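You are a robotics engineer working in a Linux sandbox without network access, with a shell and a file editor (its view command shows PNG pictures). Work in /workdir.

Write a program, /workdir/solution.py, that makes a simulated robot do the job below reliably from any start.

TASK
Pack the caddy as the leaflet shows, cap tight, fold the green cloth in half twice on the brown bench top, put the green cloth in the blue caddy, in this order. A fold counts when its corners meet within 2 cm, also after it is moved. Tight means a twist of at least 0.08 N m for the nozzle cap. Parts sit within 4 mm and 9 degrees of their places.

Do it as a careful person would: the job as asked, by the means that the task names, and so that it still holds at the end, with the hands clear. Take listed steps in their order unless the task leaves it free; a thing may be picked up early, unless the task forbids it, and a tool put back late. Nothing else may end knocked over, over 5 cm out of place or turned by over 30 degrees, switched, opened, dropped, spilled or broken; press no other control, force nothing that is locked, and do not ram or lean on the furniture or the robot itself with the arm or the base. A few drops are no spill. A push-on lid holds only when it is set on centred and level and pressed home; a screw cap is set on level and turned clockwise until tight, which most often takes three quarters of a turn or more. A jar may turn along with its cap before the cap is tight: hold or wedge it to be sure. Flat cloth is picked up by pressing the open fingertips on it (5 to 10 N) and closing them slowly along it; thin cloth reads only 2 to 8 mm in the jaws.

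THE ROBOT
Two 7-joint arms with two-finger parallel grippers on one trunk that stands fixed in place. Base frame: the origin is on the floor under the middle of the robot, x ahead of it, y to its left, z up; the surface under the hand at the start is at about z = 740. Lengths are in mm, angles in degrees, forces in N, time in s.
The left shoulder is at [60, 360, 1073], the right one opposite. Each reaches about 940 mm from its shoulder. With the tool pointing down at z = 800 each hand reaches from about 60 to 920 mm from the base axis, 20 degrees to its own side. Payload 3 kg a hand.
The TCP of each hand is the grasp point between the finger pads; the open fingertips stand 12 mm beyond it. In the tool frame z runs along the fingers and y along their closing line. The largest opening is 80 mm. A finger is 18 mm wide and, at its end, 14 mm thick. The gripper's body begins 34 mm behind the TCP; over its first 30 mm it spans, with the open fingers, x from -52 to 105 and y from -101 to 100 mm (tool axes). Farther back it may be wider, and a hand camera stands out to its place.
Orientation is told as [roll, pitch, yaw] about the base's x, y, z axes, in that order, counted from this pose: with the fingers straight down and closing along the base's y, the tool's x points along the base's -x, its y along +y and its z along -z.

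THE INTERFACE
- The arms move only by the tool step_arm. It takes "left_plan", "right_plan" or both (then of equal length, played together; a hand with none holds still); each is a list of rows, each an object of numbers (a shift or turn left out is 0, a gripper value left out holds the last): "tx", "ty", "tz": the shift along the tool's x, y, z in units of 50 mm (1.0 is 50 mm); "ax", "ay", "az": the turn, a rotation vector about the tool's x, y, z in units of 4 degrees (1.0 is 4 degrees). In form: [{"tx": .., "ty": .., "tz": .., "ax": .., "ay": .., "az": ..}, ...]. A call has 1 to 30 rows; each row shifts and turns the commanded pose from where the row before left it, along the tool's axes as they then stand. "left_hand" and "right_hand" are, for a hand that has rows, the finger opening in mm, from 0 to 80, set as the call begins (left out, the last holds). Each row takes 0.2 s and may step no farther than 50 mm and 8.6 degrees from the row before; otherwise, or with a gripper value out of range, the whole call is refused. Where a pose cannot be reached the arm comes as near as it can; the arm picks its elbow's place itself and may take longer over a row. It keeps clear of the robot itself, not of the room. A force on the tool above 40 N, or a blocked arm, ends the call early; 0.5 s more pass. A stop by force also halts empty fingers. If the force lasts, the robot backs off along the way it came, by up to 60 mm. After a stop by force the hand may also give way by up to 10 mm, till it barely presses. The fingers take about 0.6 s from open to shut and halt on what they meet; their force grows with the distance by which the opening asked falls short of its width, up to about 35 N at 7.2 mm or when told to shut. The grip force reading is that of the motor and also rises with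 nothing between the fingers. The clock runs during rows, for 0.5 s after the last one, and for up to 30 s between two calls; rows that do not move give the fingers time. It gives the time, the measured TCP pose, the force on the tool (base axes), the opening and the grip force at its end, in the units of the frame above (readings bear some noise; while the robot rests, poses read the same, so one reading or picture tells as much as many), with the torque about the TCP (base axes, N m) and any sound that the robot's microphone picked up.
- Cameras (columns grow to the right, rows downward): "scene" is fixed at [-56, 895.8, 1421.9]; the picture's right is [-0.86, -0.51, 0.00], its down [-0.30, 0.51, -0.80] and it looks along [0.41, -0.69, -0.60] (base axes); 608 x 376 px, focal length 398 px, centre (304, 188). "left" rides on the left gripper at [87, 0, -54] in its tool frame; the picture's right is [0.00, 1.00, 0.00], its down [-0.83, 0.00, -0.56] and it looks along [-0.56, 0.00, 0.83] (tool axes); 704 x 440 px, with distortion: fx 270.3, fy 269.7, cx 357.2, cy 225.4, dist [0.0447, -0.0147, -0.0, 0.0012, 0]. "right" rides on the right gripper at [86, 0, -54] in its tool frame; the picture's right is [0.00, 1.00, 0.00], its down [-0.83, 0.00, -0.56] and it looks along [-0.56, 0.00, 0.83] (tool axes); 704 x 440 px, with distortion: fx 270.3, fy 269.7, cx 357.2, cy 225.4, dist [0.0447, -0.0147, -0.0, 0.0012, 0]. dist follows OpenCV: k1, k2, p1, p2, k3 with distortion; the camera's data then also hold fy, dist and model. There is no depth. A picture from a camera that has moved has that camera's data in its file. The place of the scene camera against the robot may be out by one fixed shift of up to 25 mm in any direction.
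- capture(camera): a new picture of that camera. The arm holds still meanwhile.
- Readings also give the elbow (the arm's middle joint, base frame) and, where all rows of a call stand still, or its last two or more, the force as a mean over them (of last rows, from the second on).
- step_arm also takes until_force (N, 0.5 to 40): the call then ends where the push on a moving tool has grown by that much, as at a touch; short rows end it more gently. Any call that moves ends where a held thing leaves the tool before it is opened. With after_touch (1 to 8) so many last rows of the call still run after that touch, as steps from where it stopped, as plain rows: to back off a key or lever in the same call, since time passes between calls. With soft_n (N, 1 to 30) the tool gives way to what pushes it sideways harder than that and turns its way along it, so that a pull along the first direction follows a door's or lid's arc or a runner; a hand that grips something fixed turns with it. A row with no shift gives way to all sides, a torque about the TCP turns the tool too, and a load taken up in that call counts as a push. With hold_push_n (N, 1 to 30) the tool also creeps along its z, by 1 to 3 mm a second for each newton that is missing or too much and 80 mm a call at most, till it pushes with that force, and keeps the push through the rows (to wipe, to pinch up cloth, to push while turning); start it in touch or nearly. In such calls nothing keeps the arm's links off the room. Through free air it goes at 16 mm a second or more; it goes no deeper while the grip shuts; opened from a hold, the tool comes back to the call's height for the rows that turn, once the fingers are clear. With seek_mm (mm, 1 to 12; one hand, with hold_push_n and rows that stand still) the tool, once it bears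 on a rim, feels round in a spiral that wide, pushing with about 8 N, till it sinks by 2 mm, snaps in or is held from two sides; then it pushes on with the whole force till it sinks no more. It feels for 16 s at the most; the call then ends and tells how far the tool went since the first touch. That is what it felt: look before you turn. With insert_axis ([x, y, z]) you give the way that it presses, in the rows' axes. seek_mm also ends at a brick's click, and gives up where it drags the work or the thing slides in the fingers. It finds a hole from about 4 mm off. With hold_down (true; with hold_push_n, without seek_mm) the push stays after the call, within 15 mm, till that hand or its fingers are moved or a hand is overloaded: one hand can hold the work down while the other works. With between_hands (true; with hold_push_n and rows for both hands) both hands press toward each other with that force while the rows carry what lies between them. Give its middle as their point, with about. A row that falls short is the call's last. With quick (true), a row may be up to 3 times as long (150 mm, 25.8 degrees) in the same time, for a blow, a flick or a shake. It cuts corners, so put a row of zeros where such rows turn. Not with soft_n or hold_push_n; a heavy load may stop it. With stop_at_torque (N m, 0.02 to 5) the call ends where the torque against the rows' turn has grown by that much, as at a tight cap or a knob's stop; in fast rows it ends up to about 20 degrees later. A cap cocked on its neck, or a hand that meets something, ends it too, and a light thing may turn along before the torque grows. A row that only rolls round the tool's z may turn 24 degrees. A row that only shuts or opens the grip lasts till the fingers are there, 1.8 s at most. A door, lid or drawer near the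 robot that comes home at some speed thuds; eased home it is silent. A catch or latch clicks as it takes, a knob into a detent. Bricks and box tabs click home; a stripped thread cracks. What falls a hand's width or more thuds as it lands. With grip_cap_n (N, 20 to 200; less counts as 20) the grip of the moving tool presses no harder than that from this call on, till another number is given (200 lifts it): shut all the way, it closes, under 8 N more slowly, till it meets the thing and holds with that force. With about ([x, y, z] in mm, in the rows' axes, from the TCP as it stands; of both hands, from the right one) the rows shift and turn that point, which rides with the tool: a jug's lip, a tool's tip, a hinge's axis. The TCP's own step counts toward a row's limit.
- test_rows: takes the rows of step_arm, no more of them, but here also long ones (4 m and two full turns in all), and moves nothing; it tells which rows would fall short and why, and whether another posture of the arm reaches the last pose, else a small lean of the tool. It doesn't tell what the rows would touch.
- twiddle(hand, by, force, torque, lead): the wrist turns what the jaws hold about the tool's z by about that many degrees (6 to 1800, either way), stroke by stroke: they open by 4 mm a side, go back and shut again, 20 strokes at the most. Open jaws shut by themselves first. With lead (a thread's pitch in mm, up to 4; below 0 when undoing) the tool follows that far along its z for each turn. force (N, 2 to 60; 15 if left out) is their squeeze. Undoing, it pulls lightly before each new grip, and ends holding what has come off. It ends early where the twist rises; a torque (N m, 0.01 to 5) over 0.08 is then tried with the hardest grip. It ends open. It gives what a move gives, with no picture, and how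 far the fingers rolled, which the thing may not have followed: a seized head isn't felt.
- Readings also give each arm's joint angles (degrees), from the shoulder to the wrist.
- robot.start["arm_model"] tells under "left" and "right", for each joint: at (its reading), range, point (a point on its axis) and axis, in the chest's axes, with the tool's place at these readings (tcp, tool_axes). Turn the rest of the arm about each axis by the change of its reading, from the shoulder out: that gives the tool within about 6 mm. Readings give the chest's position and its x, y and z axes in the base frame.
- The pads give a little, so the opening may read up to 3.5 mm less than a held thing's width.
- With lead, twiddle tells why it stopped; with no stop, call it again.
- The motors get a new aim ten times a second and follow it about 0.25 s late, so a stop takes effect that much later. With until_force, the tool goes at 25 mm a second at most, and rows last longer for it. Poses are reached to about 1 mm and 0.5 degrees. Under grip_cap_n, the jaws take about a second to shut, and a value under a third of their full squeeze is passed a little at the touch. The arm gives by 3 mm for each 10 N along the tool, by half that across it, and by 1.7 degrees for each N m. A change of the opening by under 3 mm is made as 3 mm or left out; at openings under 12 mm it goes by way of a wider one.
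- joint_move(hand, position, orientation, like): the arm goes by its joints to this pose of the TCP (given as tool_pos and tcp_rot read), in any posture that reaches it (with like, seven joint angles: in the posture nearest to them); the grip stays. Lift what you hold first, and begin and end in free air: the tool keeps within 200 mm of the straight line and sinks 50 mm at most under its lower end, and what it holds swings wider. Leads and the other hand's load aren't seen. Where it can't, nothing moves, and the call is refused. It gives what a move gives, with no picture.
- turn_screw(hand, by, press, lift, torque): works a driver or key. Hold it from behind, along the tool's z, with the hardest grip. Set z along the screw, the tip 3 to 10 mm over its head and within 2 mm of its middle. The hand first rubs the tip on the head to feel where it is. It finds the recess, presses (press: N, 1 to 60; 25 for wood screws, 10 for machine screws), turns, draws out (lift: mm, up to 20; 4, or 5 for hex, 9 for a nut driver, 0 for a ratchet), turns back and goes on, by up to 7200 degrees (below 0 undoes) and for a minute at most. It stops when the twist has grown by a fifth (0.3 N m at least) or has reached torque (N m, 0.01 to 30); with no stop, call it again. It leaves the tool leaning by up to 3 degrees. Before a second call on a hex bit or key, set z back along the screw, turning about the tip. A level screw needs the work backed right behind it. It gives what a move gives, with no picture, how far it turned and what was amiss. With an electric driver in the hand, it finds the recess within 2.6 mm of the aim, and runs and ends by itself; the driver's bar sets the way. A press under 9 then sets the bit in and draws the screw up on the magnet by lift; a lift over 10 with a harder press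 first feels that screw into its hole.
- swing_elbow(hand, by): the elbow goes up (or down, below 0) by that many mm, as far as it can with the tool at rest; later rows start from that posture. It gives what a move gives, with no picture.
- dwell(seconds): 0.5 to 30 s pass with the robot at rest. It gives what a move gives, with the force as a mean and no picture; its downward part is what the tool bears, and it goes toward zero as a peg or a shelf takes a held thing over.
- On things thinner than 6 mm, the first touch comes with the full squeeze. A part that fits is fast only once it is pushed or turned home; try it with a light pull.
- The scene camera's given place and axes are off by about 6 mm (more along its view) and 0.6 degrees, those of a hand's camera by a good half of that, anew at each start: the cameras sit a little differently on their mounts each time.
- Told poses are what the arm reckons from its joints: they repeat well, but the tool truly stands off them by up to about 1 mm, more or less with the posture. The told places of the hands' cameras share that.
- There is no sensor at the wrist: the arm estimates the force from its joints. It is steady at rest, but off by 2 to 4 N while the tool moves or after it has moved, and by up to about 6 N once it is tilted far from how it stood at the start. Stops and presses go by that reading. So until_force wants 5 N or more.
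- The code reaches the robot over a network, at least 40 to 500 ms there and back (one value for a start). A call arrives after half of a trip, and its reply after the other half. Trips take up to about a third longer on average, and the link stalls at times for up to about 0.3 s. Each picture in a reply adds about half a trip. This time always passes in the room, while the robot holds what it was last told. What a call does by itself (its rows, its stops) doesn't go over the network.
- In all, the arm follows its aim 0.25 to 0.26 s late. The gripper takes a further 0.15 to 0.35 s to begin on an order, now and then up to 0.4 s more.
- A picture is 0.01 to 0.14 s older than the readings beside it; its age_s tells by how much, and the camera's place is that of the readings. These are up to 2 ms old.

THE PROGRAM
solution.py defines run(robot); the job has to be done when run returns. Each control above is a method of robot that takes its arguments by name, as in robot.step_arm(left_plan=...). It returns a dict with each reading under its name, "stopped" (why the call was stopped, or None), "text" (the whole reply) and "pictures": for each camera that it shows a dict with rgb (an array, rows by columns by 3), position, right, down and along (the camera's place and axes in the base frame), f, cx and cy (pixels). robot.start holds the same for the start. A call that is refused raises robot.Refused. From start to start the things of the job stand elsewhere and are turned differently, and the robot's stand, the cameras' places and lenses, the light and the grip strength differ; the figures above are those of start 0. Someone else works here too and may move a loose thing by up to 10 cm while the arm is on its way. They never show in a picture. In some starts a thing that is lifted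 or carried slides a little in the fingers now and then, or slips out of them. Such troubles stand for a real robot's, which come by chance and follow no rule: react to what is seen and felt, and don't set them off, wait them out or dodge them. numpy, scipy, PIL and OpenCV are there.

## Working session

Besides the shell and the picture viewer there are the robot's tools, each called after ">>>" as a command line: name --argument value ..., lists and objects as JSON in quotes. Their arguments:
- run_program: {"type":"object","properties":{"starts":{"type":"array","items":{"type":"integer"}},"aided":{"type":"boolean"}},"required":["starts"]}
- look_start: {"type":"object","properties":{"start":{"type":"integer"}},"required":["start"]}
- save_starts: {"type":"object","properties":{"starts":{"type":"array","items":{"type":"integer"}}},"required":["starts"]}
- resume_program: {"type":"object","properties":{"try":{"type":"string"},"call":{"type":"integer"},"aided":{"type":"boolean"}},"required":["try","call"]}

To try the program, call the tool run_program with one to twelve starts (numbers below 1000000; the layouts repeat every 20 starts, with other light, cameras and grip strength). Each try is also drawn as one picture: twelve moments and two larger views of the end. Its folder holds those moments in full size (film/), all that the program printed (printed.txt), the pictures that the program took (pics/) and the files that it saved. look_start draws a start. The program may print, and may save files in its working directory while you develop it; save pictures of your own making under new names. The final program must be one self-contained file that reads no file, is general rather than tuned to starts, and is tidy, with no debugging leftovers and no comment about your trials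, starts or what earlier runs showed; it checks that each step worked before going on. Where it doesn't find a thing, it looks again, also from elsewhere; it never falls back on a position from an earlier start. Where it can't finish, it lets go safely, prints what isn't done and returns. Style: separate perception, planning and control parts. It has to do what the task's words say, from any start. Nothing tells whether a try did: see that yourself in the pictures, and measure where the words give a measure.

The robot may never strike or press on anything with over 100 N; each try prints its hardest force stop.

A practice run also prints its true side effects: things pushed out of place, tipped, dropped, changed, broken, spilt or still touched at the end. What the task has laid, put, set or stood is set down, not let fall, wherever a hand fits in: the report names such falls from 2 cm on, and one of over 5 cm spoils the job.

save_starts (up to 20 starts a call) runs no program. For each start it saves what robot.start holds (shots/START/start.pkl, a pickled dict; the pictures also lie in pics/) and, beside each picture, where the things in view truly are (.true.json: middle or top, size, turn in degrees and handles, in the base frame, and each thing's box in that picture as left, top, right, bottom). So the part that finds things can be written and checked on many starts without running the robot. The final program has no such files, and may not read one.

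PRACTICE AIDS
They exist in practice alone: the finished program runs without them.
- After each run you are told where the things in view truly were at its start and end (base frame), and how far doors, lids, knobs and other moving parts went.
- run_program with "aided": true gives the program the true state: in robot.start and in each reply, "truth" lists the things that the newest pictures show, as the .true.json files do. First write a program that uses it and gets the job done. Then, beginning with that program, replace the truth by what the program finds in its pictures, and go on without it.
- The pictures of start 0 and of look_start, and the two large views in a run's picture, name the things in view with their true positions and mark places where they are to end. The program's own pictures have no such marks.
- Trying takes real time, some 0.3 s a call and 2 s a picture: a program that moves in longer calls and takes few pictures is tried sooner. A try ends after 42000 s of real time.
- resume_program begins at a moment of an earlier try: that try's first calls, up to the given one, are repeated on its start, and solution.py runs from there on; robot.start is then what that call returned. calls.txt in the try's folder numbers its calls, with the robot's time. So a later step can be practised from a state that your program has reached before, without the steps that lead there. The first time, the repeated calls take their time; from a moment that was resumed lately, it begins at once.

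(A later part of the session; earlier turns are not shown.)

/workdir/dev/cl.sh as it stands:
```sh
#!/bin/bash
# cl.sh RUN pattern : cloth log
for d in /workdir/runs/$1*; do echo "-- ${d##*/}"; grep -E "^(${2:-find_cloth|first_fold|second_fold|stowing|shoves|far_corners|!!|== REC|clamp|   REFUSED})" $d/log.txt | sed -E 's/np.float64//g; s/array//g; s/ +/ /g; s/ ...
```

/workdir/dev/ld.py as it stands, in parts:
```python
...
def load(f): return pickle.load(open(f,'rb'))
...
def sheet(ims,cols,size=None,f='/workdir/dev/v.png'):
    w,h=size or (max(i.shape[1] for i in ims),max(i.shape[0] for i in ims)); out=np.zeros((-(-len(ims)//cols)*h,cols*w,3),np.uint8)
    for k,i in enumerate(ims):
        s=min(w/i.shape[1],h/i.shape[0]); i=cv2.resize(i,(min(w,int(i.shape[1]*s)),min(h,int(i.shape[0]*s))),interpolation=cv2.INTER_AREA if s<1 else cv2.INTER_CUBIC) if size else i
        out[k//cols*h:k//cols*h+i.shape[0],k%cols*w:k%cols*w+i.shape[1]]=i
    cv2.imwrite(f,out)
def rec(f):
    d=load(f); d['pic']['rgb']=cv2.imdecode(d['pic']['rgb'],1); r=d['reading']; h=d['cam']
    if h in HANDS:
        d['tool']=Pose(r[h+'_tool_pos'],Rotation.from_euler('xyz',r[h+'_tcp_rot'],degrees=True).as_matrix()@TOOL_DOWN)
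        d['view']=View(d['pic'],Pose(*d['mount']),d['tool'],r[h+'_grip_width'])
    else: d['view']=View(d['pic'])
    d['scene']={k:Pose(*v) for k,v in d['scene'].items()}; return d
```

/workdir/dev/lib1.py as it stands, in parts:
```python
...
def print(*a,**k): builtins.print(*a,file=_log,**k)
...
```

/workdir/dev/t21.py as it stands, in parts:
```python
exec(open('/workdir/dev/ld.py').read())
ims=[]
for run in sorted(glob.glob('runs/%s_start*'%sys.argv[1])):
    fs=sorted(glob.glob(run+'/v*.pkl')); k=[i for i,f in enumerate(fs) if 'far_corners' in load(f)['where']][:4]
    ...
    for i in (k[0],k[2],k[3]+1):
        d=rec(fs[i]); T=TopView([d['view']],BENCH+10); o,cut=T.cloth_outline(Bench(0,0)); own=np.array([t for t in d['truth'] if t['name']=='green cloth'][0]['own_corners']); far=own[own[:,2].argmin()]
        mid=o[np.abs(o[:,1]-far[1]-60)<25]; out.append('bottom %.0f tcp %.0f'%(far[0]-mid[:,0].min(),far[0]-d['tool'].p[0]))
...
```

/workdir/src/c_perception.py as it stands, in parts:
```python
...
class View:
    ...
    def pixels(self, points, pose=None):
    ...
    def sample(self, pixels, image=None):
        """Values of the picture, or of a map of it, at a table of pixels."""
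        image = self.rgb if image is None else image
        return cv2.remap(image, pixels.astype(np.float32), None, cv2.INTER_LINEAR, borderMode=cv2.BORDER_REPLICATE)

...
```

```bash
cd /workdir; dev/cl.sh 048 'ST|clamp' 's/^ST //; s/L1 //; s/own //' | grep -v '^open'
```

```text
-- 048_start321
clamp w [2.5,2.5] [[368,138,753],[376,135,760],[768,147,743],[762,148,741]] 
variant 0 57
land tcp [-28,22,27] [709,147,741] [[6,0,2],[-25,0,32],[-28,11,43]] 54.4
w1 tcp [-9,12,20] [719,146,741] [[7,-1,2],[-2,3,20],[-3,5,24]] 24.9
w2 tcp [-7,11,23] [739,155,741] [[6,0,2],[1,7,22],[0,10,26]] 27.9
up tcp [-6,11,53] [739,155,741] [[6,0,2],[13,7,8],[13,10,11]] 19.7
end tcp [-57,13,153] [739,155,741] [[6,0,2],[13,7,8],[13,10,11]] 19.7
-- 048_start341
clamp w [2.7,2.5] [[365,142,752],[370,136,755],[771,143,743],[766,146,741]] 
variant 1 57
land tcp [-24,25,25] [708,135,741] [[5,-3,2],[-23,9,40],[-24,18,44]] 55.2
w1 tcp [-11,15,31] [708,135,741] [[5,-4,2],[-4,9,33],[-5,11,34]] 36.7
w2 tcp [22,18,40] [708,135,741] [[5,-4,2],[18,5,3],[13,7,5]] 18.9
up tcp [28,18,63] [708,135,741] [[5,-4,2],[18,5,3],[13,7,5]] 18.9
end tcp [-23,21,154] [708,135,741] [[5,-4,2],[18,5,3],[13,7,5]] 18.9
-- 048_start361
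clamp w [2.5,2.5] [[369,149,751],[375,142,753],[774,155,743],[768,157,741]] 
variant 2 57
land tcp [-36,13,27] [719,160,741] [[5,-2,1],[-36,-1,34],[-36,9,39]] 57.0
turn tcp [-31,12,26] [715,160,741] [[6,-2,1],[-30,-2,33],[-29,9,38]] 52.1
up tcp [-31,7,63] [716,160,741] [[6,-3,2],[18,8,3],[3,6,5]] 19.9
end tcp [-33,14,156] [716,160,741] [[6,-3,2],[18,8,3],[3,6,5]] 19.9
-- 048_start381
clamp w [2.5,2.5] [[368,141,752],[375,137,757],[773,146,743],[768,149,741]] 
variant 3 57
land tcp [-32,20,28] [714,151,741] [[6,-3,1],[-30,1,33],[-33,11,42]] 58.3
turn tcp [-28,20,27] [711,150,741] [[6,-3,1],[-24,1,31],[-25,11,41]] 52.5
w1 tcp [-16,17,29] [712,150,741] [[5,-3,2],[-4,6,34],[-6,11,39]] 41.1
w2 tcp [9,20,50] [712,150,741] [[5,-3,2],[14,5,2],[11,7,6]] 15.0
end tcp [-30,21,157] [712,150,741] [[5,-3,2],[14,5,2],[11,7,6]] 15.0
-- 048_start403
clamp w [2.8,2.5] [[312,173,749],[314,165,753],[716,166,743],[710,168,741]] 
variant 0 57
land tcp [-24,22,26] [681,163,741] [[5,-2,2],[-25,17,41],[-25,27,42]] 57.8
w1 tcp [2,14,22] [681,163,741] [[5,-3,2],[10,3,6],[11,10,9]] 17.4
w2 tcp [25,16,25] [682,163,741] [[4,-3,2],[9,3,4],[11,10,5]] 15.7
up tcp [24,16,54] [682,163,741] [[4,-3,2],[9,3,4],[11,10,5]] 15.7
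end tcp [-26,19,154] [682,163,741] [[4,-3,2],[9,3,4],[11,10,5]] 15.7
-- 048_start423
clamp w [2.7,2.6] [[317,165,751],[322,161,753],[718,165,743],[713,169,741]] 
variant 1 57
land tcp [-40,17,27] [702,172,741] [[5,-4,1],[-41,3,36],[-41,11,41]] 62.8
w1 tcp [-26,15,33] [701,170,741] [[5,-4,2],[-20,10,39],[-22,13,38]] 48.1
w2 tcp [6,16,43] [701,170,741] [[5,-4,2],[10,7,3],[2,8,6]] 13.0
up tcp [10,16,67] [701,170,741] [[5,-4,2],[10,7,3],[2,8,6]] 13.0
end tcp [-39,18,157] [701,170,741] [[5,-4,2],[10,7,3],[2,8,6]] 13.0
-- 048_start443
clamp w [2.6,2.6] [[317,166,751],[323,160,753],[718,168,743],[712,173,741]] 
variant 2 57
land tcp [-37,14,26] [700,177,741] [[5,-5,2],[-37,1,33],[-38,10,38]] 58.1
turn tcp [-32,14,26] [696,176,741] [[6,-5,2],[-31,1,32],[-30,11,37]] 52.7
up tcp [-34,12,62] [697,175,741] [[5,-5,2],[11,2,3],[8,9,6]] 14.9
end tcp [-34,16,157] [697,175,741] [[5,-5,2],[11,2,3],[8,9,6]] 14.9
-- 048_start463
clamp w [2.5,2.5] [[318,169,752],[325,161,755],[717,171,743],[711,174,741]] 
variant 3 57
land tcp [-34,14,26] [697,177,741] [[6,-2,1],[-34,-2,34],[-35,9,40]] 57.6
turn tcp [-29,15,25] [693,176,741] [[6,-2,1],[-27,-2,33],[-27,9,39]] 51.5
w1 tcp [-17,8,28] [694,176,741] [[6,-3,2],[-6,3,34],[-10,7,29]] 34.7
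w2 tcp [10,12,46] [694,176,741] [[6,-3,2],[15,1,2],[4,3,5]] 15.2
end tcp [-30,13,155] [694,176,741] [[6,-3,2],[15,1,2],[4,3,5]] 15.2
-- 048_start483
clamp w [2.4,2.7] [[318,157,751],[325,151,754],[719,160,743],[714,166,741]] 
variant 0 45
land tcp [-34,20,28] [698,165,741] [[5,-5,1],[-33,7,39],[-34,18,43]] 61.8
w1 tcp [-12,4,23] [704,166,741] [[5,-6,2],[-5,-2,30],[-7,2,30]] 31.5
w2 tcp [9,27,27] [706,156,741] [[4,-6,2],[16,17,26],[12,22,27]] 38.4
up tcp [9,30,57] [705,153,741] [[4,-6,2],[26,7,7],[26,25,9]] 38.7
end tcp [-40,32,156] [705,153,741] [[4,-6,2],[26,7,7],[26,25,9]] 38.7
-- 048_start503
clamp w [2.7,2.6] [[320,156,751],[326,151,754],[720,159,743],[715,161,741]] 
variant 1 45
land tcp [-39,14,27] [702,167,741] [[6,-2,1],[-39,1,38],[-39,10,42]] 62.0
w1 tcp [-25,4,29] [703,167,741] [[5,-3,2],[-18,-1,32],[-18,0,33]] 38.7
w2 tcp [5,11,40] [703,167,741] [[5,-3,2],[14,4,3],[7,4,5]] 14.9
up tcp [10,11,64] [703,167,741] [[5,-3,2],[14,4,3],[7,4,5]] 14.9
end tcp [-40,12,154] [703,167,741] [[5,-3,2],[14,4,3],[7,4,5]] 14.9
-- 048_start523
clamp w [2.6,2.6] [[318,156,752],[324,151,754],[718,160,743],[712,165,741]] 
variant 2 45
land tcp [-39,12,29] [701,173,741] [[6,-4,2],[-39,-2,38],[-40,7,43]] 62.6
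turn tcp [-34,12,28] [696,172,741] [[6,-4,2],[-32,-1,37],[-31,8,42]] 55.8
up tcp [-33,3,63] [698,172,741] [[5,-4,2],[15,4,3],[0,4,6]] 15.8
end tcp [-36,13,159] [698,172,741] [[5,-4,2],[15,4,3],[0,4,6]] 15.8
-- 048_start543
clamp w [2.9,2.7] [[312,161,750],[317,156,753],[718,164,743],[713,166,741]] 
variant 3 45
land tcp [-34,19,26] [689,163,741] [[5,-2,1],[-33,15,39],[-34,25,42]] 62.7
turn tcp [-33,18,25] [689,163,741] [[4,-2,1],[-30,14,38],[-30,24,41]] 58.6
w1 tcp [-20,8,24] [689,163,741] [[5,-3,2],[-29,11,47],[-27,8,38]] 58.1
w2 tcp [8,16,46] [689,163,741] [[5,-3,2],[-15,19,49],[-49,10,34]] 64.1
end tcp [-32,16,155] [689,163,741] [[5,-3,2],[-56,12,33],[-53,9,31]] 70.0
```

```bash
cd /workdir && for s in 503 543; do grep -A22 "^clamp" runs/048_start$s/log.txt | grep "step_" | sed -E 's/np.float64//g; s/ +/ /g; s/, /,/g; s/step_ t[0-9()]+//' | cut -c1-230; done
```

```text
 #52  play r [576.5,169.6,832.4] [-0.1,45.4,-80.8] F[-0.9,8.4,0.7] w2.7 q[34,47,9,92,65,36,66] l [577.7,284.1,831.2] [-0.1,45.0,89.6] F[-0.8,-8.2,-0.1] w2.6 q[-34,29,32,128,48,42,45] 
 #55  fold_strip r [635.7,184.9,785.8] [0.2,45.4,-91.6] F[1.5,11.8,-0.2] w2.7 q[36,59,7,76,67,30,74] l [648.2,301.0,784.5] [0.5,45.2,87.9] F[-1.5,-9.7,0.3] w2.6 q[-28,44,26,110,39,46,49] 
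 #58  fold_strip r [662.9,181.1,768.3] [-0.1,45.5,-91.5] F[-0.9,16.3,4.3] w2.7 q[35,65,6,68,64,33,76] l [674.7,298.3,765.9] [0.6,45.5,88.8] F[-2.6,-12.2,2.2] w2.9 q[-26,49,25,103,38,46,51] 
 #60  grip r [663.1,182.6,769.4] [-0.1,45.5,-91.5] F[-0.4,1.3,-0.7] w17.7 q[35,65,6,68,64,33,76] l [675.2,295.6,768.1] [0.7,45.5,88.9] F[-1.3,1.8,0.6] w17.7 q[-26,49,25,103,38,46,51] 
 #61  mv r [678.4,170.9,769.6] [6.5,44.0,-86.8] F[0.6,2.2,-1.0] w17.7 q[35,65,5,68,64,30,73] l [687.0,307.2,774.8] [-6.7,44.5,83.6] F[-1.0,0.9,-0.9] w17.7 q[-28,48,26,104,39,43,46] 
 #62  mv r [708.4,177.8,781.1] [14.4,44.0,-81.3] F[0.2,1.9,-0.9] w17.7 q[35,70,4,60,62,29,72] l [719.4,297.6,781.8] [-13.4,44.8,78.7] F[-0.7,-0.3,1.0] w17.7 q[-27,51,28,98,40,42,44] 
 #63  mv r [712.9,178.0,805.1] [14.4,44.0,-81.3] F[1.6,1.4,-1.3] w17.7 q[35,67,4,61,61,30,74] l [724.8,297.2,805.8] [-13.4,44.8,78.8] F[-0.3,-0.1,0.3] w17.7 q[-27,49,28,99,40,44,46] 
 #64  let_go r [663.1,179.3,895.4] [0.4,44.6,-91.3] F[0.2,2.1,-0.1] w17.7 q[36,50,2,78,59,37,85] l [674.3,299.1,895.1] [0.1,45.6,88.9] F[-1.5,0.6,1.3] w17.7 q[-29,33,27,108,39,55,57] 
 #52  play r [576.3,167.4,834.0] [0.4,45.2,-80.8] F[-1.0,9.4,1.9] w2.7 q[34,46,9,92,66,35,66] l [576.4,281.6,832.5] [-0.4,45.3,89.4] F[-1.2,-6.9,-0.5] w2.5 q[-34,29,33,128,48,42,44] 
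 #55  fold_strip r [628.4,181.8,784.7] [-0.1,45.5,-91.6] F[0.5,16.3,1.9] w2.7 q[35,58,8,78,68,29,72] l [639.0,298.9,785.3] [0.3,45.5,88.6] F[-1.6,-12.0,0.1] w2.5 q[-30,42,27,112,40,44,48] 
 #58  fold_strip r [655.4,181.8,766.7] [0.1,45.5,-90.7] F[0.7,15.2,4.7] w2.7 q[35,65,6,70,65,33,75] l [665.8,299.2,765.4] [0.2,45.6,88.7] F[-3.3,-12.6,2.1] w2.5 q[-27,48,26,105,38,45,49] 
 #60  mv r [656.0,180.9,766.2] [-17.9,43.9,-103.5] F[1.6,16.9,3.8] w2.9 q[34,68,4,62,60,46,89] l [665.6,298.9,765.9] [18.1,43.7,101.6] F[-1.5,-11.8,0.4] w2.5 q[-23,50,21,98,33,57,64] 
 #61  grip r [656.9,182.5,767.8] [-17.9,44.0,-103.5] F[-0.7,2.1,1.3] w23.8 q[34,68,4,62,60,46,89] l [666.8,295.4,767.4] [18.0,43.7,101.5] F[-1.1,2.2,-0.5] w23.6 q[-23,50,21,98,33,57,64] 
 #62  mv r [668.8,171.5,765.5] [-18.1,42.8,-103.7] F[-1.0,1.7,0.4] w23.8 q[34,70,3,59,58,48,91] l [678.0,315.0,768.0] [18.1,43.2,101.5] F[-0.6,0.3,0.0] w23.6 q[-23,51,20,94,32,60,64] 
 #63  grip r [668.8,171.6,765.7] [-18.1,42.8,-103.7] F[-1.2,1.8,0.6] w59.8 q[34,70,3,59,58,48,91] l [677.8,314.9,767.9] [18.1,43.3,102.1] F[-0.4,1.1,0.3] w59.6 q[-23,51,20,95,32,59,64] 
 #64  mv r [696.9,178.5,786.8] [-18.4,43.6,-103.8] F[-0.9,1.6,0.8] w59.8 q[33,76,1,46,55,54,97] l [706.1,301.9,787.4] [18.2,43.2,102.0] F[-0.7,2.4,-1.4] w59.6 q[-21,53,20,88,31,62,68] 
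```

```bash
cd /workdir && for s in 321 341 361 381 403 423 443 463 483 503 523 543; do echo -n "$s: "; grep -B2 -A9 "^clamp" runs/048_start$s/log.txt | grep "step_" | python3 -c "
import sys,re
for l in sys.stdin:
    m=re.findall(r'([rl]) \[([^\]]*)\] \[[^\]]*\] F\[([^\]]*)\]',l)
    p=[eval(x[1]) for x in m]; f=[eval(x[2]) for x in m]
    print('span %.1f F %.0f'%(((p[1][1]-p[0][1])**2+(p[1][0]-p[0][0])**2)**.5,(f[0][1]-f[1][1])/2),end=' | ')
print()"; done
```

```text
321: span 113.5 F -3 | span 113.6 F -3 | span 108.9 F 4 | span 112.3 F 9 | span 112.9 F 9 | 
341: span 115.5 F 0 | span 115.6 F 1 | span 112.4 F 6 | span 112.3 F 6 | span 113.1 F 8 | 
361: span 123.4 F -1 | span 123.2 F -1 | span 118.1 F 6 | span 118.8 F 8 | span 119.7 F 10 | 
381: span 116.9 F -1 | span 116.3 F -0 | span 112.4 F 5 | span 113.6 F 7 | span 113.5 F 6 | 
403: span 121.1 F -1 | span 120.2 F -0 | span 118.1 F 4 | span 119.7 F 6 | span 119.3 F 7 | 
423: span 123.1 F -2 | span 123.1 F -2 | span 120.5 F 5 | span 120.1 F 5 | span 120.9 F 7 | 
443: span 124.1 F 1 | span 123.3 F 2 | span 119.4 F 7 | span 120.3 F 7 | span 120.3 F 8 | 
463: span 120.2 F -1 | span 119.6 F 0 | span 114.4 F 7 | span 116.6 F 10 | span 117.3 F 14 | 
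483: span 121.2 F -1 | span 121.0 F -0 | span 111.6 F 11 | span 114.1 F 20 | span 115.9 F 26 | 
503: span 122.8 F 2 | span 122.8 F 2 | span 114.5 F 8 | span 116.8 F 11 | span 117.8 F 14 | 
523: span 120.8 F -2 | span 120.5 F -2 | span 112.0 F 12 | span 114.9 F 18 | span 116.7 F 20 | 
543: span 121.4 F 0 | span 120.2 F 1 | span 114.2 F 8 | span 117.6 F 14 | span 117.9 F 14 | 
```

```bash
cd /workdir && dev/cl.sh 048 'far_corners|find_cloth.*FOLD1' 's/far_corners//; s/.right.: //; s/.left.: //; s/own \[\[[-0-9,]*\],\[[-0-9,]*\],/own [/; s/find_cloth //; s/full [0-9.]*//; s/FOLD1.*//' | head -64
```

```text
-- 048_start321
size [408 163.6]  centre [629.5 214.2] head -0.3 err [[-6,-2],[3,-4]] own [[828,138,743],[822,139,741]] 
size [404.7 163.9]  centre [574 216] head 1.9 err [[-2,-4],[2,-3]] own [[774,146,743],[768,146,741]] 
 {([711.,140.,0]),([715.5,308 ,0 ])} own [[710,145,743],[704,145,741]] 
 {([711.,139.,0]),([714.,310.,0])} own [[711,145,743],[704,145,741]] 
-- 048_start341
size [408 164.6]  centre [629.5 214.2] head -0.2 err [[-5,-2],[3,-4]] own [[828,138,743],[823,141,741]] 
size [405.4 164 ]  centre [574.6 214.8] head 1.3 err [[-2,-3],[3,-3]] own [[773,143,743],[768,146,741]] 
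 {([711 ,128.4,0 ]),([721.2,295 ,0 ])} own [[708,133,743],[703,136,741]] 
 {([711.,127.,0]),([722.,298.,0])} own [[709,132,743],[704,135,741]] 
-- 048_start361
size [408.4 163.7]  centre [629.3 213.3] head -0.7 err [[-5,-3],[2,-4]] own [[828,136,743],[822,139,741]] 
size [405.7 163.9]  centre [573.8 225.7] head 1.6 err [[-2,-4],[2,-3]] own [[774,155,743],[768,157,741]] 
 {([712.,148.,0]),([717.,314.,0])} own [[712,152,743],[706,155,741]] 
 {([712.,149.,0]),([716.,318.,0])} own [[712,152,743],[706,155,741]] 
-- 048_start381
size [408 164.1]  centre [627.5 212 ] head -0.4 err [[-5,-3],[3,-6]] own [[826,137,743],[821,140,741]] 
size [405.4 163.8]  centre [574.5 216.3] head 1.2 err [[-2,-4],[3,-5]] own [[773,146,743],[768,149,741]] 
 {([712.,140.,0]),([719.,309.,0])} own [[710,144,743],[705,148,741]] 
 {([712.,140.,0]),([717.,312.,0])} own [[710,144,743],[705,148,741]] 
-- 048_start403
size [407.1 163.6]  centre [559.5 180.7] head -0.1 err [[-2,-2],[4,0]] own [[757,101,743],[752,103,741]] 
size [401.7 163.6]  centre [521.2 240.2] head 1.2 err [[2,-3],[2,-1]] own [[717,165,743],[711,167,741]] 
 {([689.,159.,0]),([695.,324.,0])} own [[688,162,743],[683,164,741]] 
 {([689.,160.,0]),([699.,327.,0])} own [[688,161,743],[683,164,741]] 
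-- 048_start423
size [406.5 163.6]  centre [558.2 179.8] head -0.7 err [[-4,-1],[2,-3]] own [[757,101,743],[752,105,741]] 
size [399 164]  centre [523.1 240.8] head 0.4 err [[-1,-3],[1,-2]] own [[718,165,743],[713,169,741]] 
 {([694.,163.,0]),([700.5,329 ,0 ])} own [[693,165,743],[689,169,741]] 
 {([694.,164.,0]),([700.5,332 ,0 ])} own [[693,165,743],[689,169,741]] 
-- 048_start443
size [407.8 163.6]  centre [559.1 179.2] head -0.4 err [[-5,-3],[2,-4]] own [[758,103,743],[753,108,741]] 
size [402.8 164 ]  centre [520.9 240.9] head 1.2 err [[-1,-4],[2,-3]] own [[718,168,743],[712,173,741]] 
 {([696.,166.,0]),([703.,334.,0])} own [[695,169,743],[690,175,741]] 
 {([697.,166.,0]),([703.,339.,0])} own [[696,170,743],[691,175,741]] 
-- 048_start463
size [408 162.9]  centre [559 181.9] head -0.7 err [[-5,-2],[2,-1]] own [[758,102,743],[752,105,741]] 
size [403.1 163.1]  centre [522.1 243.8] head 1.3 err [[-1,-2],[2,-1]] own [[719,169,743],[713,172,741]] 
 {([698.,168.,0]),([703.,336.,0])} own [[695,172,743],[689,175,741]] 
 {([697.,168.,0]),([702.,339.,0])} own [[694,172,743],[689,175,741]] 
-- 048_start483
size [407.1 163.5]  centre [560.1 179.2] head -0.5 err [[-3,-3],[4,-5]] own [[757,103,743],[753,108,741]] 
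size [404.1 162.4]  centre [523.6 231.8] head 1.1 err [[0,-3],[3,-3]] own [[719,159,743],[715,165,741]] 
 {([696.,158.,0]),([702.,322.,0])} own [[695,161,743],[691,167,741]] 
 {([697.,160.,0]),([702.,327.,0])} own [[696,162,743],[691,167,741]] 
-- 048_start503
size [408.6 163.2]  centre [558.8 181 ] head -0.9 err [[-5,-2],[3,-4]] own [[757,103,743],[752,105,741]] 
size [404 163.5]  centre [523.1 233 ] head 1.1 err [[-1,-2],[3,-2]] own [[720,159,743],[715,161,741]] 
 {([697.,157.,0]),([703.,322.,0])} own [[697,160,743],[691,163,741]] 
 {([697.,158.,0]),([701.,326.,0])} own [[697,161,743],[692,164,741]] 
-- 048_start523
size [408.5 163.6]  centre [556.8 180.2] head -0.6 err [[-1,-6],[2,-4]] own [[756,103,743],[751,108,741]] 
size [403.8 162.4]  centre [522.2 231.8] head 0.8 err [[-2,-2],[1,-3]] own [[719,158,743],[714,163,741]] 
 {([695.,157.,0]),([702.,323.,0])} own [[695,160,743],[689,165,741]] 
 {([695.,159.,0]),([700.,325.,0])} own [[695,161,743],[690,166,741]] 
-- 048_start543
size [407 163.6]  centre [560 177.2] head -0.7 err [[-4,-3],[2,-6]] own [[759,102,743],[754,105,741]] 
size [401.4 163.2]  centre [521.1 233 ] head 1.9 err [[1,-3],[2,-5]] own [[718,164,743],[713,166,741]] 
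 {([690.,157.,0]),([694.5,322 ,0 ])} own [[690,160,743],[685,162,741]] 
 {([690.,158.,0]),([693.,324.,0])} own [[690,160,743],[685,162,741]] 
```

```bash
cd /workdir && cat > dev/t22.py <<'EOF'
exec(open('/workdir/dev/ld.py').read())
ims=[]
for run in sorted(glob.glob('runs/%s_start*'%sys.argv[1])):
    fs=[f for f in sorted(glob.glob(run+'/v*.pkl')) if sys.argv[2] in load(f)['where']]
    if not fs: continue
    d=rec(fs[-1]); v=d['view']; t=[t for t in d['truth'] if t['name']=='green cloth'][0]; c=np.array(t.get('centre',t.get('middle')),float)
    P=np.stack(np.meshgrid(np.arange(-140,140,.7)+c[0],np.arange(-120,120,.7)+c[1],[748],indexing='ij'),-1)[::-1,::-1,0]
    im=np.uint8(v.sample(v.pixels(P))[...,::-1]).copy(); cv2.putText(im,run[-3:],(5,20),0,.7,(0,255,255),2); ims.append(im)
sheet(ims,4 if len(ims)<9 else 6,(290,340))
EOF
python3 dev/t22.py 048 let_go
```

```text
(no output)
```

View /workdir/dev/v.png

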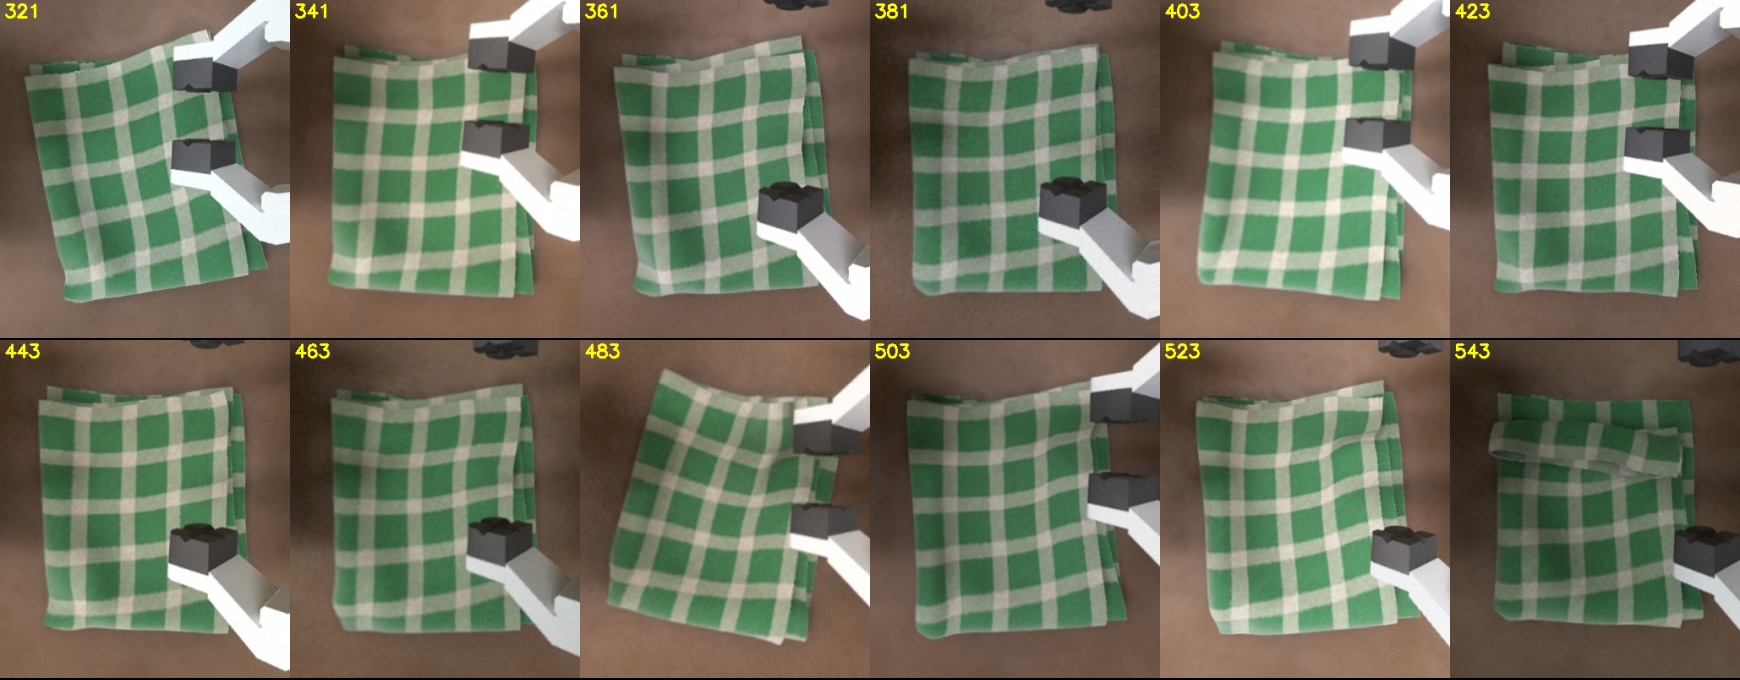

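```bash
cd /workdir && wc -l src/*.py dev/x*.py && cat src/g_folding.py
```

```text
   102 src/a_geometry.py
   236 src/b_models.py
   430 src/c_perception.py
   129 src/c_sight.py
   347 src/d_planning.py
   197 src/d_two_hands.py
   142 src/e_control.py
   298 src/f_packing.py
   279 src/g_folding.py
    14 src/z_run.py
    14 dev/x1.py
    19 dev/x2.py
    13 dev/x20.py
    16 dev/x21.py
    22 dev/xc.py
  2258 total

# ======================================================================================
# The job: the cloth
# ======================================================================================

CALIBRATION = (((-60, 200, 330), -60, (0, 30, 0)), ((100, 130, 330), -90, (30, 30, 0)))
KNOWN_POSE = (0.3, 0.3, 0.3, 0.02, 0.02, 0.05)
LANDING = 18.0
STRIP_PRESSES = [(abs(x + 30) / 8, Pose(X * x)) for x in (-30, -70, 10)]
PACKET_PRESSES = [(abs(x) / 3 + abs(y) / 6, Pose((x, y, 0), turn(UP, 90))) for x in (0, -20) for y in (0, 30, -30)]


class Folder:
    """Folds the cloth in half twice on the bench, and lays it in the caddy.

    The first fold is made by the middle line. Folded cloth cannot be pinched from above: it is slid
    a little over the bench's edge, and both hands clamp it there.
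    """

    def __init__(self, body, scene):
        self.body, self.scene, self.bench = body, scene, None
        self.centre, self.ahead, self.folds, self.stowed = None, X, 0, False
        self.edge_places, self.shoves, self.lengths = {}, 0, None

    def planner(self):
        states = {hand: (self.body.joints(hand), self.body.aim[hand]) for hand in HANDS}
        return ClothPlanner(self.body.arms, states, self.scene, self.bench)

    def prepare(self):
        """Finds how the left camera sits, and the bench's edges."""
        body, scene, caddy = self.body, self.scene, self.scene.poses["caddy"]
        body.park("right")
        body.grip(["left"], 80, rest=0)
        views = [body.look_from("left", caddy.p + eye, yaw, caddy.p + target) for eye, yaw, target in CALIBRATION]
        mount, seen, quality = calibrate(views, caddy, scene.bodies("caddy", "leaflet"), KNOWN_POSE)
        if quality < 0.45:
            self.find_caddy()
            raise Trouble("the caddy is not where it was")
        body.mounts["left"] = mount
        spot = caddy.p + (-20, 440, 0)
        self.bench = TopView([body.look_from("left", spot + UP * 450, -90, spot)], BENCH).bench(seen)
        self.centre = flat(caddy.p) + (70, 390, 0)

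    def find_caddy(self):
        """Looks whether the caddy still stands where it did, and follows it if not."""
        body, scene = self.body, self.scene
        spot = scene.poses["caddy"] @ COMPARTMENT
        view = body.look_from("right", spot + (-60, 0, 380), 0, spot)
        body.park("right")
        seen, quality = scene.refit("caddy", view)
        if quality < 0.5:
            seen, quality = find_caddy(view)
        if quality < 0.5:
            raise Trouble("the caddy is not to be seen")
        scene.shift_caddy(seen)

    def find_cloth(self):
        """Looks from above, and from elsewhere till the whole cloth is in the picture."""
        self.body.park("right")
        height, spot = (470, 400, 330)[self.folds], self.centre + UP * BENCH - X * 60 * (self.folds > 0)
        for yaw, rise in ((-90, 0), (-90, 60), (0, 60), (-45, 100)):
            view = self.body.look_from("left", spot - direction(yaw) * 35 + UP * min(height + rise, 520), yaw, spot)
            top = TopView([view], BENCH + 2 + self.folds)
            with contextlib.suppress(Trouble):
                outline, cut = top.cloth_outline(self.bench)
                cloth = Cloth(top, outline, self.ahead, self.bench)
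                spot = cloth.centre + UP * BENCH
                if cut.sum() < 12:
                    self.centre, self.ahead = cloth.centre, cloth.ahead
                    return cloth
        raise Trouble("the cloth is not to be seen as a whole")

    def confirm(self, cloth, hand, place, slack=4):
        """Just before the hand meets the cloth at a place: it must lie as it did."""
        if not TopView([self.body.look(hand)], BENCH + 2 + self.folds).agrees(cloth.top, place, slack):
            raise Trouble("the cloth is not where it was")

    def begin(self, duets, what):
        """Takes both hands to the start of the best duet that the arms enter, and gives its ways."""
        for k, duet in enumerate(duets[:6]):
            try:
                for hand in reversed(HANDS):
                    self.body.enter(hand, duet.routes[hand] if k == 0 else duet.routes[hand]._replace(by_rows=False))
                return {hand: route.way for hand, route in duet.routes.items()}
            except Trouble:
                self.body.park("right")
        raise Trouble(f"the arms find no way to {what}")

    def play(self, ways, first, last=None, **options):
        self.body.move({hand: way[first:last] for hand, way in ways.items()}, **options)

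    def touch_down(self, hand):
        if not self.body.go(hand, self.body.aim[hand].at_height(BENCH + 6), length=1.5, until_force=5):
            raise Trouble("the fingers did not meet the bench")

    def empty_hands(self):
        return [hand for hand in HANDS if self.body.opening(hand) < 1]

    def check_hold(self):
        if self.empty_hands():
            raise Slipped("the cloth is not in both hands")

    def shove(self, cloth, swing, goal, presses):
        """Presses the open fingers on the cloth and slides it."""
        body, shoves = self.body, self.planner().shoves(cloth, swing, goal, presses)
        self.shoves += 1
        if not shoves:
            raise Trouble("the arms find no way to slide the cloth")
        hand = shoves[0].hand
        shoves = [shove for shove in shoves if shove.hand == hand]
        body.park("left" if hand == "right" else "right")
        shove = shoves[body.enter_any(hand, [shove.route for shove in shoves])]
        way = shove.route.way
        body.go(hand, way[1], opening=78, length=35)
        self.confirm(cloth, hand, way[2].p)
        body.go(hand, way[2], length=25)
        self.touch_down(hand)
        press = body.aim[hand]
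        self.centre, self.ahead = shove.after.p, shove.after.R[:, 0]
        body.go(hand, press, press, *(pose.at_height(press.p[2]) for pose in way[3:-1]), length=14, hold_push_n=6)
        body.withdraw(hand, aloft(body.aim[hand]))

    def fold_sheet(self, cloth):
        body, duets = self.body, self.planner().first_fold(cloth)
        if (not duets or duets[0].cost > 70) and self.shoves < 2:
            goal = vec(max(self.bench.near + 235, 480), self.scene.poses["caddy"].p[1] + 355, 0)
            toward = turn(UP, heading(goal - cloth.centre) - heading(cloth.ahead))
            return self.shove(cloth, 0, goal, [(abs(x - 60) / 8, Pose(R=toward) @ Pose(X * x)) for x in (60, 0, 110)])
        ways = self.begin(duets, "fold the cloth")
        self.play(ways, 1, 2, opening=50, length=35)
        self.confirm(cloth, "left", ways["left"][2].p)
        self.play(ways, 2, 3, length=25)
        hands = HANDS
        for _ in range(3):
            for hand in hands:
                self.touch_down(hand)
            body.grip(hands, 0, rest=3, hold_push_n=8)
            hands = self.empty_hands()
            if not hands:
                break
            body.move({hand: [body.aim[hand] + UP * 12] for hand in hands})
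            body.grip(hands, 60, rest=1)
        else:
            raise Trouble("the fingers did not pinch the cloth")
        self.play(ways, 3, 5, length=30, rest=2)
        self.check_hold()
        self.play(ways, 5, 9, length=20)
        body.grip(HANDS, 60, rest=1)
        self.play(ways, 9)
        self.ahead, self.centre = X, flat(sum(way[8].p for way in ways.values()) / 2) - Y * STRIP[1] / 2

    def clamp_overhang(self, cloth, end, plan, presses):
        """Clamps an end of the cloth with both hands and gives their ways; or, if it isn't ready, slides it there."""
        planner = self.planner()
        if cloth.overhang > 12:
            cloth.unroll(end, self.lengths or dict.fromkeys((-1, 1), (STRIP, PACKET)[self.folds - 1][0] + 6))
        else:
            self.lengths = cloth.lengths()
        right, left = (cloth.corners[end, -end * SIDE[hand]] for hand in HANDS)
        misses, slack = self.bench.near - OVERHANG - vec(right[0], left[0]), 1 + max(self.shoves - 1, 0) / 2
        if abs(misses.mean()) < 4 * slack and np.abs(misses).max() < 7 * slack:
            duets = plan(planner, [(right[1], left[1])])
            if duets and (duets[0].cost < self.edge_places.get(end, duets[0]).cost + 15 or self.shoves > 2):
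                return self.clamp(cloth, duets)
        if end not in self.edge_places:
            duets = plan(planner, planner.edge_places(), roughly=True)
            if not duets:
                raise Trouble("the arms find no place to take the cloth at the edge")
            self.edge_places[end] = duets[0]
        swing = wrap(heading(X * -end) - cloth.heading_at(end))
        goal = vec(self.bench.near - OVERHANG, np.mean(self.edge_places[end].label), 0)
        self.shove(cloth, swing, goal + turn(UP, swing) @ (cloth.centre - cloth.middle_of(end)), presses)

    def clamp(self, cloth, duets):
        body, ways = self.body, self.begin(duets, "take the cloth at the edge")
        self.play(ways, 1, 2, opening=80, length=30)
        self.confirm(cloth, "right", ways["right"][3].p + X * 100, slack=12)
        self.play(ways, 2, 3, length=16)
        self.play(ways, 3, 4, length=20)
        body.grip(HANDS, 0, rest=3)
        if self.empty_hands():
            body.grip(HANDS, 80)
            body.move({hand: way[2::-1] for hand, way in ways.items()}, length=20)
            self.shoves = 0
            raise Trouble("the fingers did not close on the cloth's end")
        return ways

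    def far_corners(self):
        """The strip's far corners, seen from the hands that hold its other end above it."""
        body = self.body
        fingers = [(finger_shape(round(body.opening(hand))), body.pose(hand)) for hand in HANDS]
        views = [body.look(hand).among([other]) for hand, other in zip(HANDS, reversed(fingers))]
        outline, cut = TopView(views, BENCH + 3).cloth_outline(self.bench)
        outline = outline[~cut & (outline[:, 0] > max(pose.p[0] for _, pose in fingers) + 15)]
        if len(outline) < 100:
            raise Trouble("the cloth's far end is not to be seen")
        return {hand: corner(outline, X, Y * SIDE[hand]) for hand in HANDS}

    def fold_strip(self, cloth):
        body, ways = self.body, self.clamp_overhang(cloth, -1, ClothPlanner.second_fold, STRIP_PRESSES)
        if not ways:
            return
        hems = {hand: way[3].p[0] - cloth.corners[-1, SIDE[hand]][0] for hand, way in ways.items()}
        inset, span = np.diff([cloth.corners[-1, -1][1]] + [ways[hand][9].p[1] for hand in HANDS])
        self.play(ways, 4, 9, length=22)
        self.check_hold()
        landing, onward = {hand: way[9] for hand, way in ways.items()}, X
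        for short, height in ((28, 45), (0, 25)):
            with contextlib.suppress(Trouble):
                far = self.far_corners()
                skew = heading(far["left"] - far["right"]) - 90
                onward, across = turn(UP, np.clip(skew, -8, 8))[:, :2].T
                if norm(flat(far["right"] - landing["right"].p)) < 110:
                    first = far["right"] + across * inset
                    landing = {hand: Pose(first + across * span * (hand == "left") - onward * (hems[hand] + LANDING),
                                          turn(UP, heading(onward)) @ way[9].R) for hand, way in ways.items()}
            body.move({hand: [(pose + onward * -short).at_height(BENCH + height)] for hand, pose in landing.items()},
                      length=18, rest=1)
        self.let_go(onward)
        self.ahead, self.centre = onward, flat(sum(pose.p for pose in landing.values()) / 2) - onward * 60

    def let_go(self, onward):
        body = self.body
        body.grip(HANDS, 18, rest=1)
        body.move({hand: wipe_off(body.aim[hand], onward) for hand in HANDS}, length=15)

    def stow(self, cloth):
        if not self.shoves:
            self.find_caddy()
        body, ways = self.body, self.clamp_overhang(cloth, 1, ClothPlanner.stowing, PACKET_PRESSES)
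        if not ways:
            return
        self.play(ways, 4, 9, length=24, rest=2)
        self.check_hold()
        self.play(ways, 9, 14, length=20, rest=1)
        for hand in HANDS:
            body.grip([hand], 18, rest=1)
        self.centre = flat(self.scene.poses["caddy"] @ COMPARTMENT)
        self.play(ways, 14, length=15)

    def in_caddy(self, cloth):
        places = self.scene.poses["caddy"].inverse() @ list(cloth.corners.values()) - COMPARTMENT
        return (np.abs(places[:, :2]) < (135, 117)).all()

    def step(self):
        """Looks how the cloth lies, and does the next thing that is needed."""
        if not self.bench:
            self.prepare()
        cloth = self.find_cloth()
        folds = [k for k, size in enumerate((SHEET, STRIP, PACKET)) if cloth.measures(size)]
        if not folds:
            raise Trouble("the cloth does not lie flat")
        if folds[0] != self.folds:
            self.folds, self.shoves, self.lengths = folds[0], 0, None
        self.stowed = self.folds == 2 and self.in_caddy(cloth)
        if not self.stowed:
            (self.fold_sheet, self.fold_strip, self.stow)[self.folds](cloth)

    def recover(self):
        """Lets go of the cloth just above the bench, and takes the hands into free air."""
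        body = self.body
        body.grip(HANDS, 60)
        for hand in HANDS:
            body.withdraw(hand, aloft(body.aim[hand]))

    def run(self):
        """True once the cloth shows folded twice in the caddy."""
        troubles = 0
        for _ in range(22):
            try:
                self.step()
            except Trouble as trouble:
                print("Cloth:", trouble)
                troubles += 1
                with contextlib.suppress(Trouble):
                    self.recover()
            if self.stowed or troubles > 5:
                break
        return self.stowed
```

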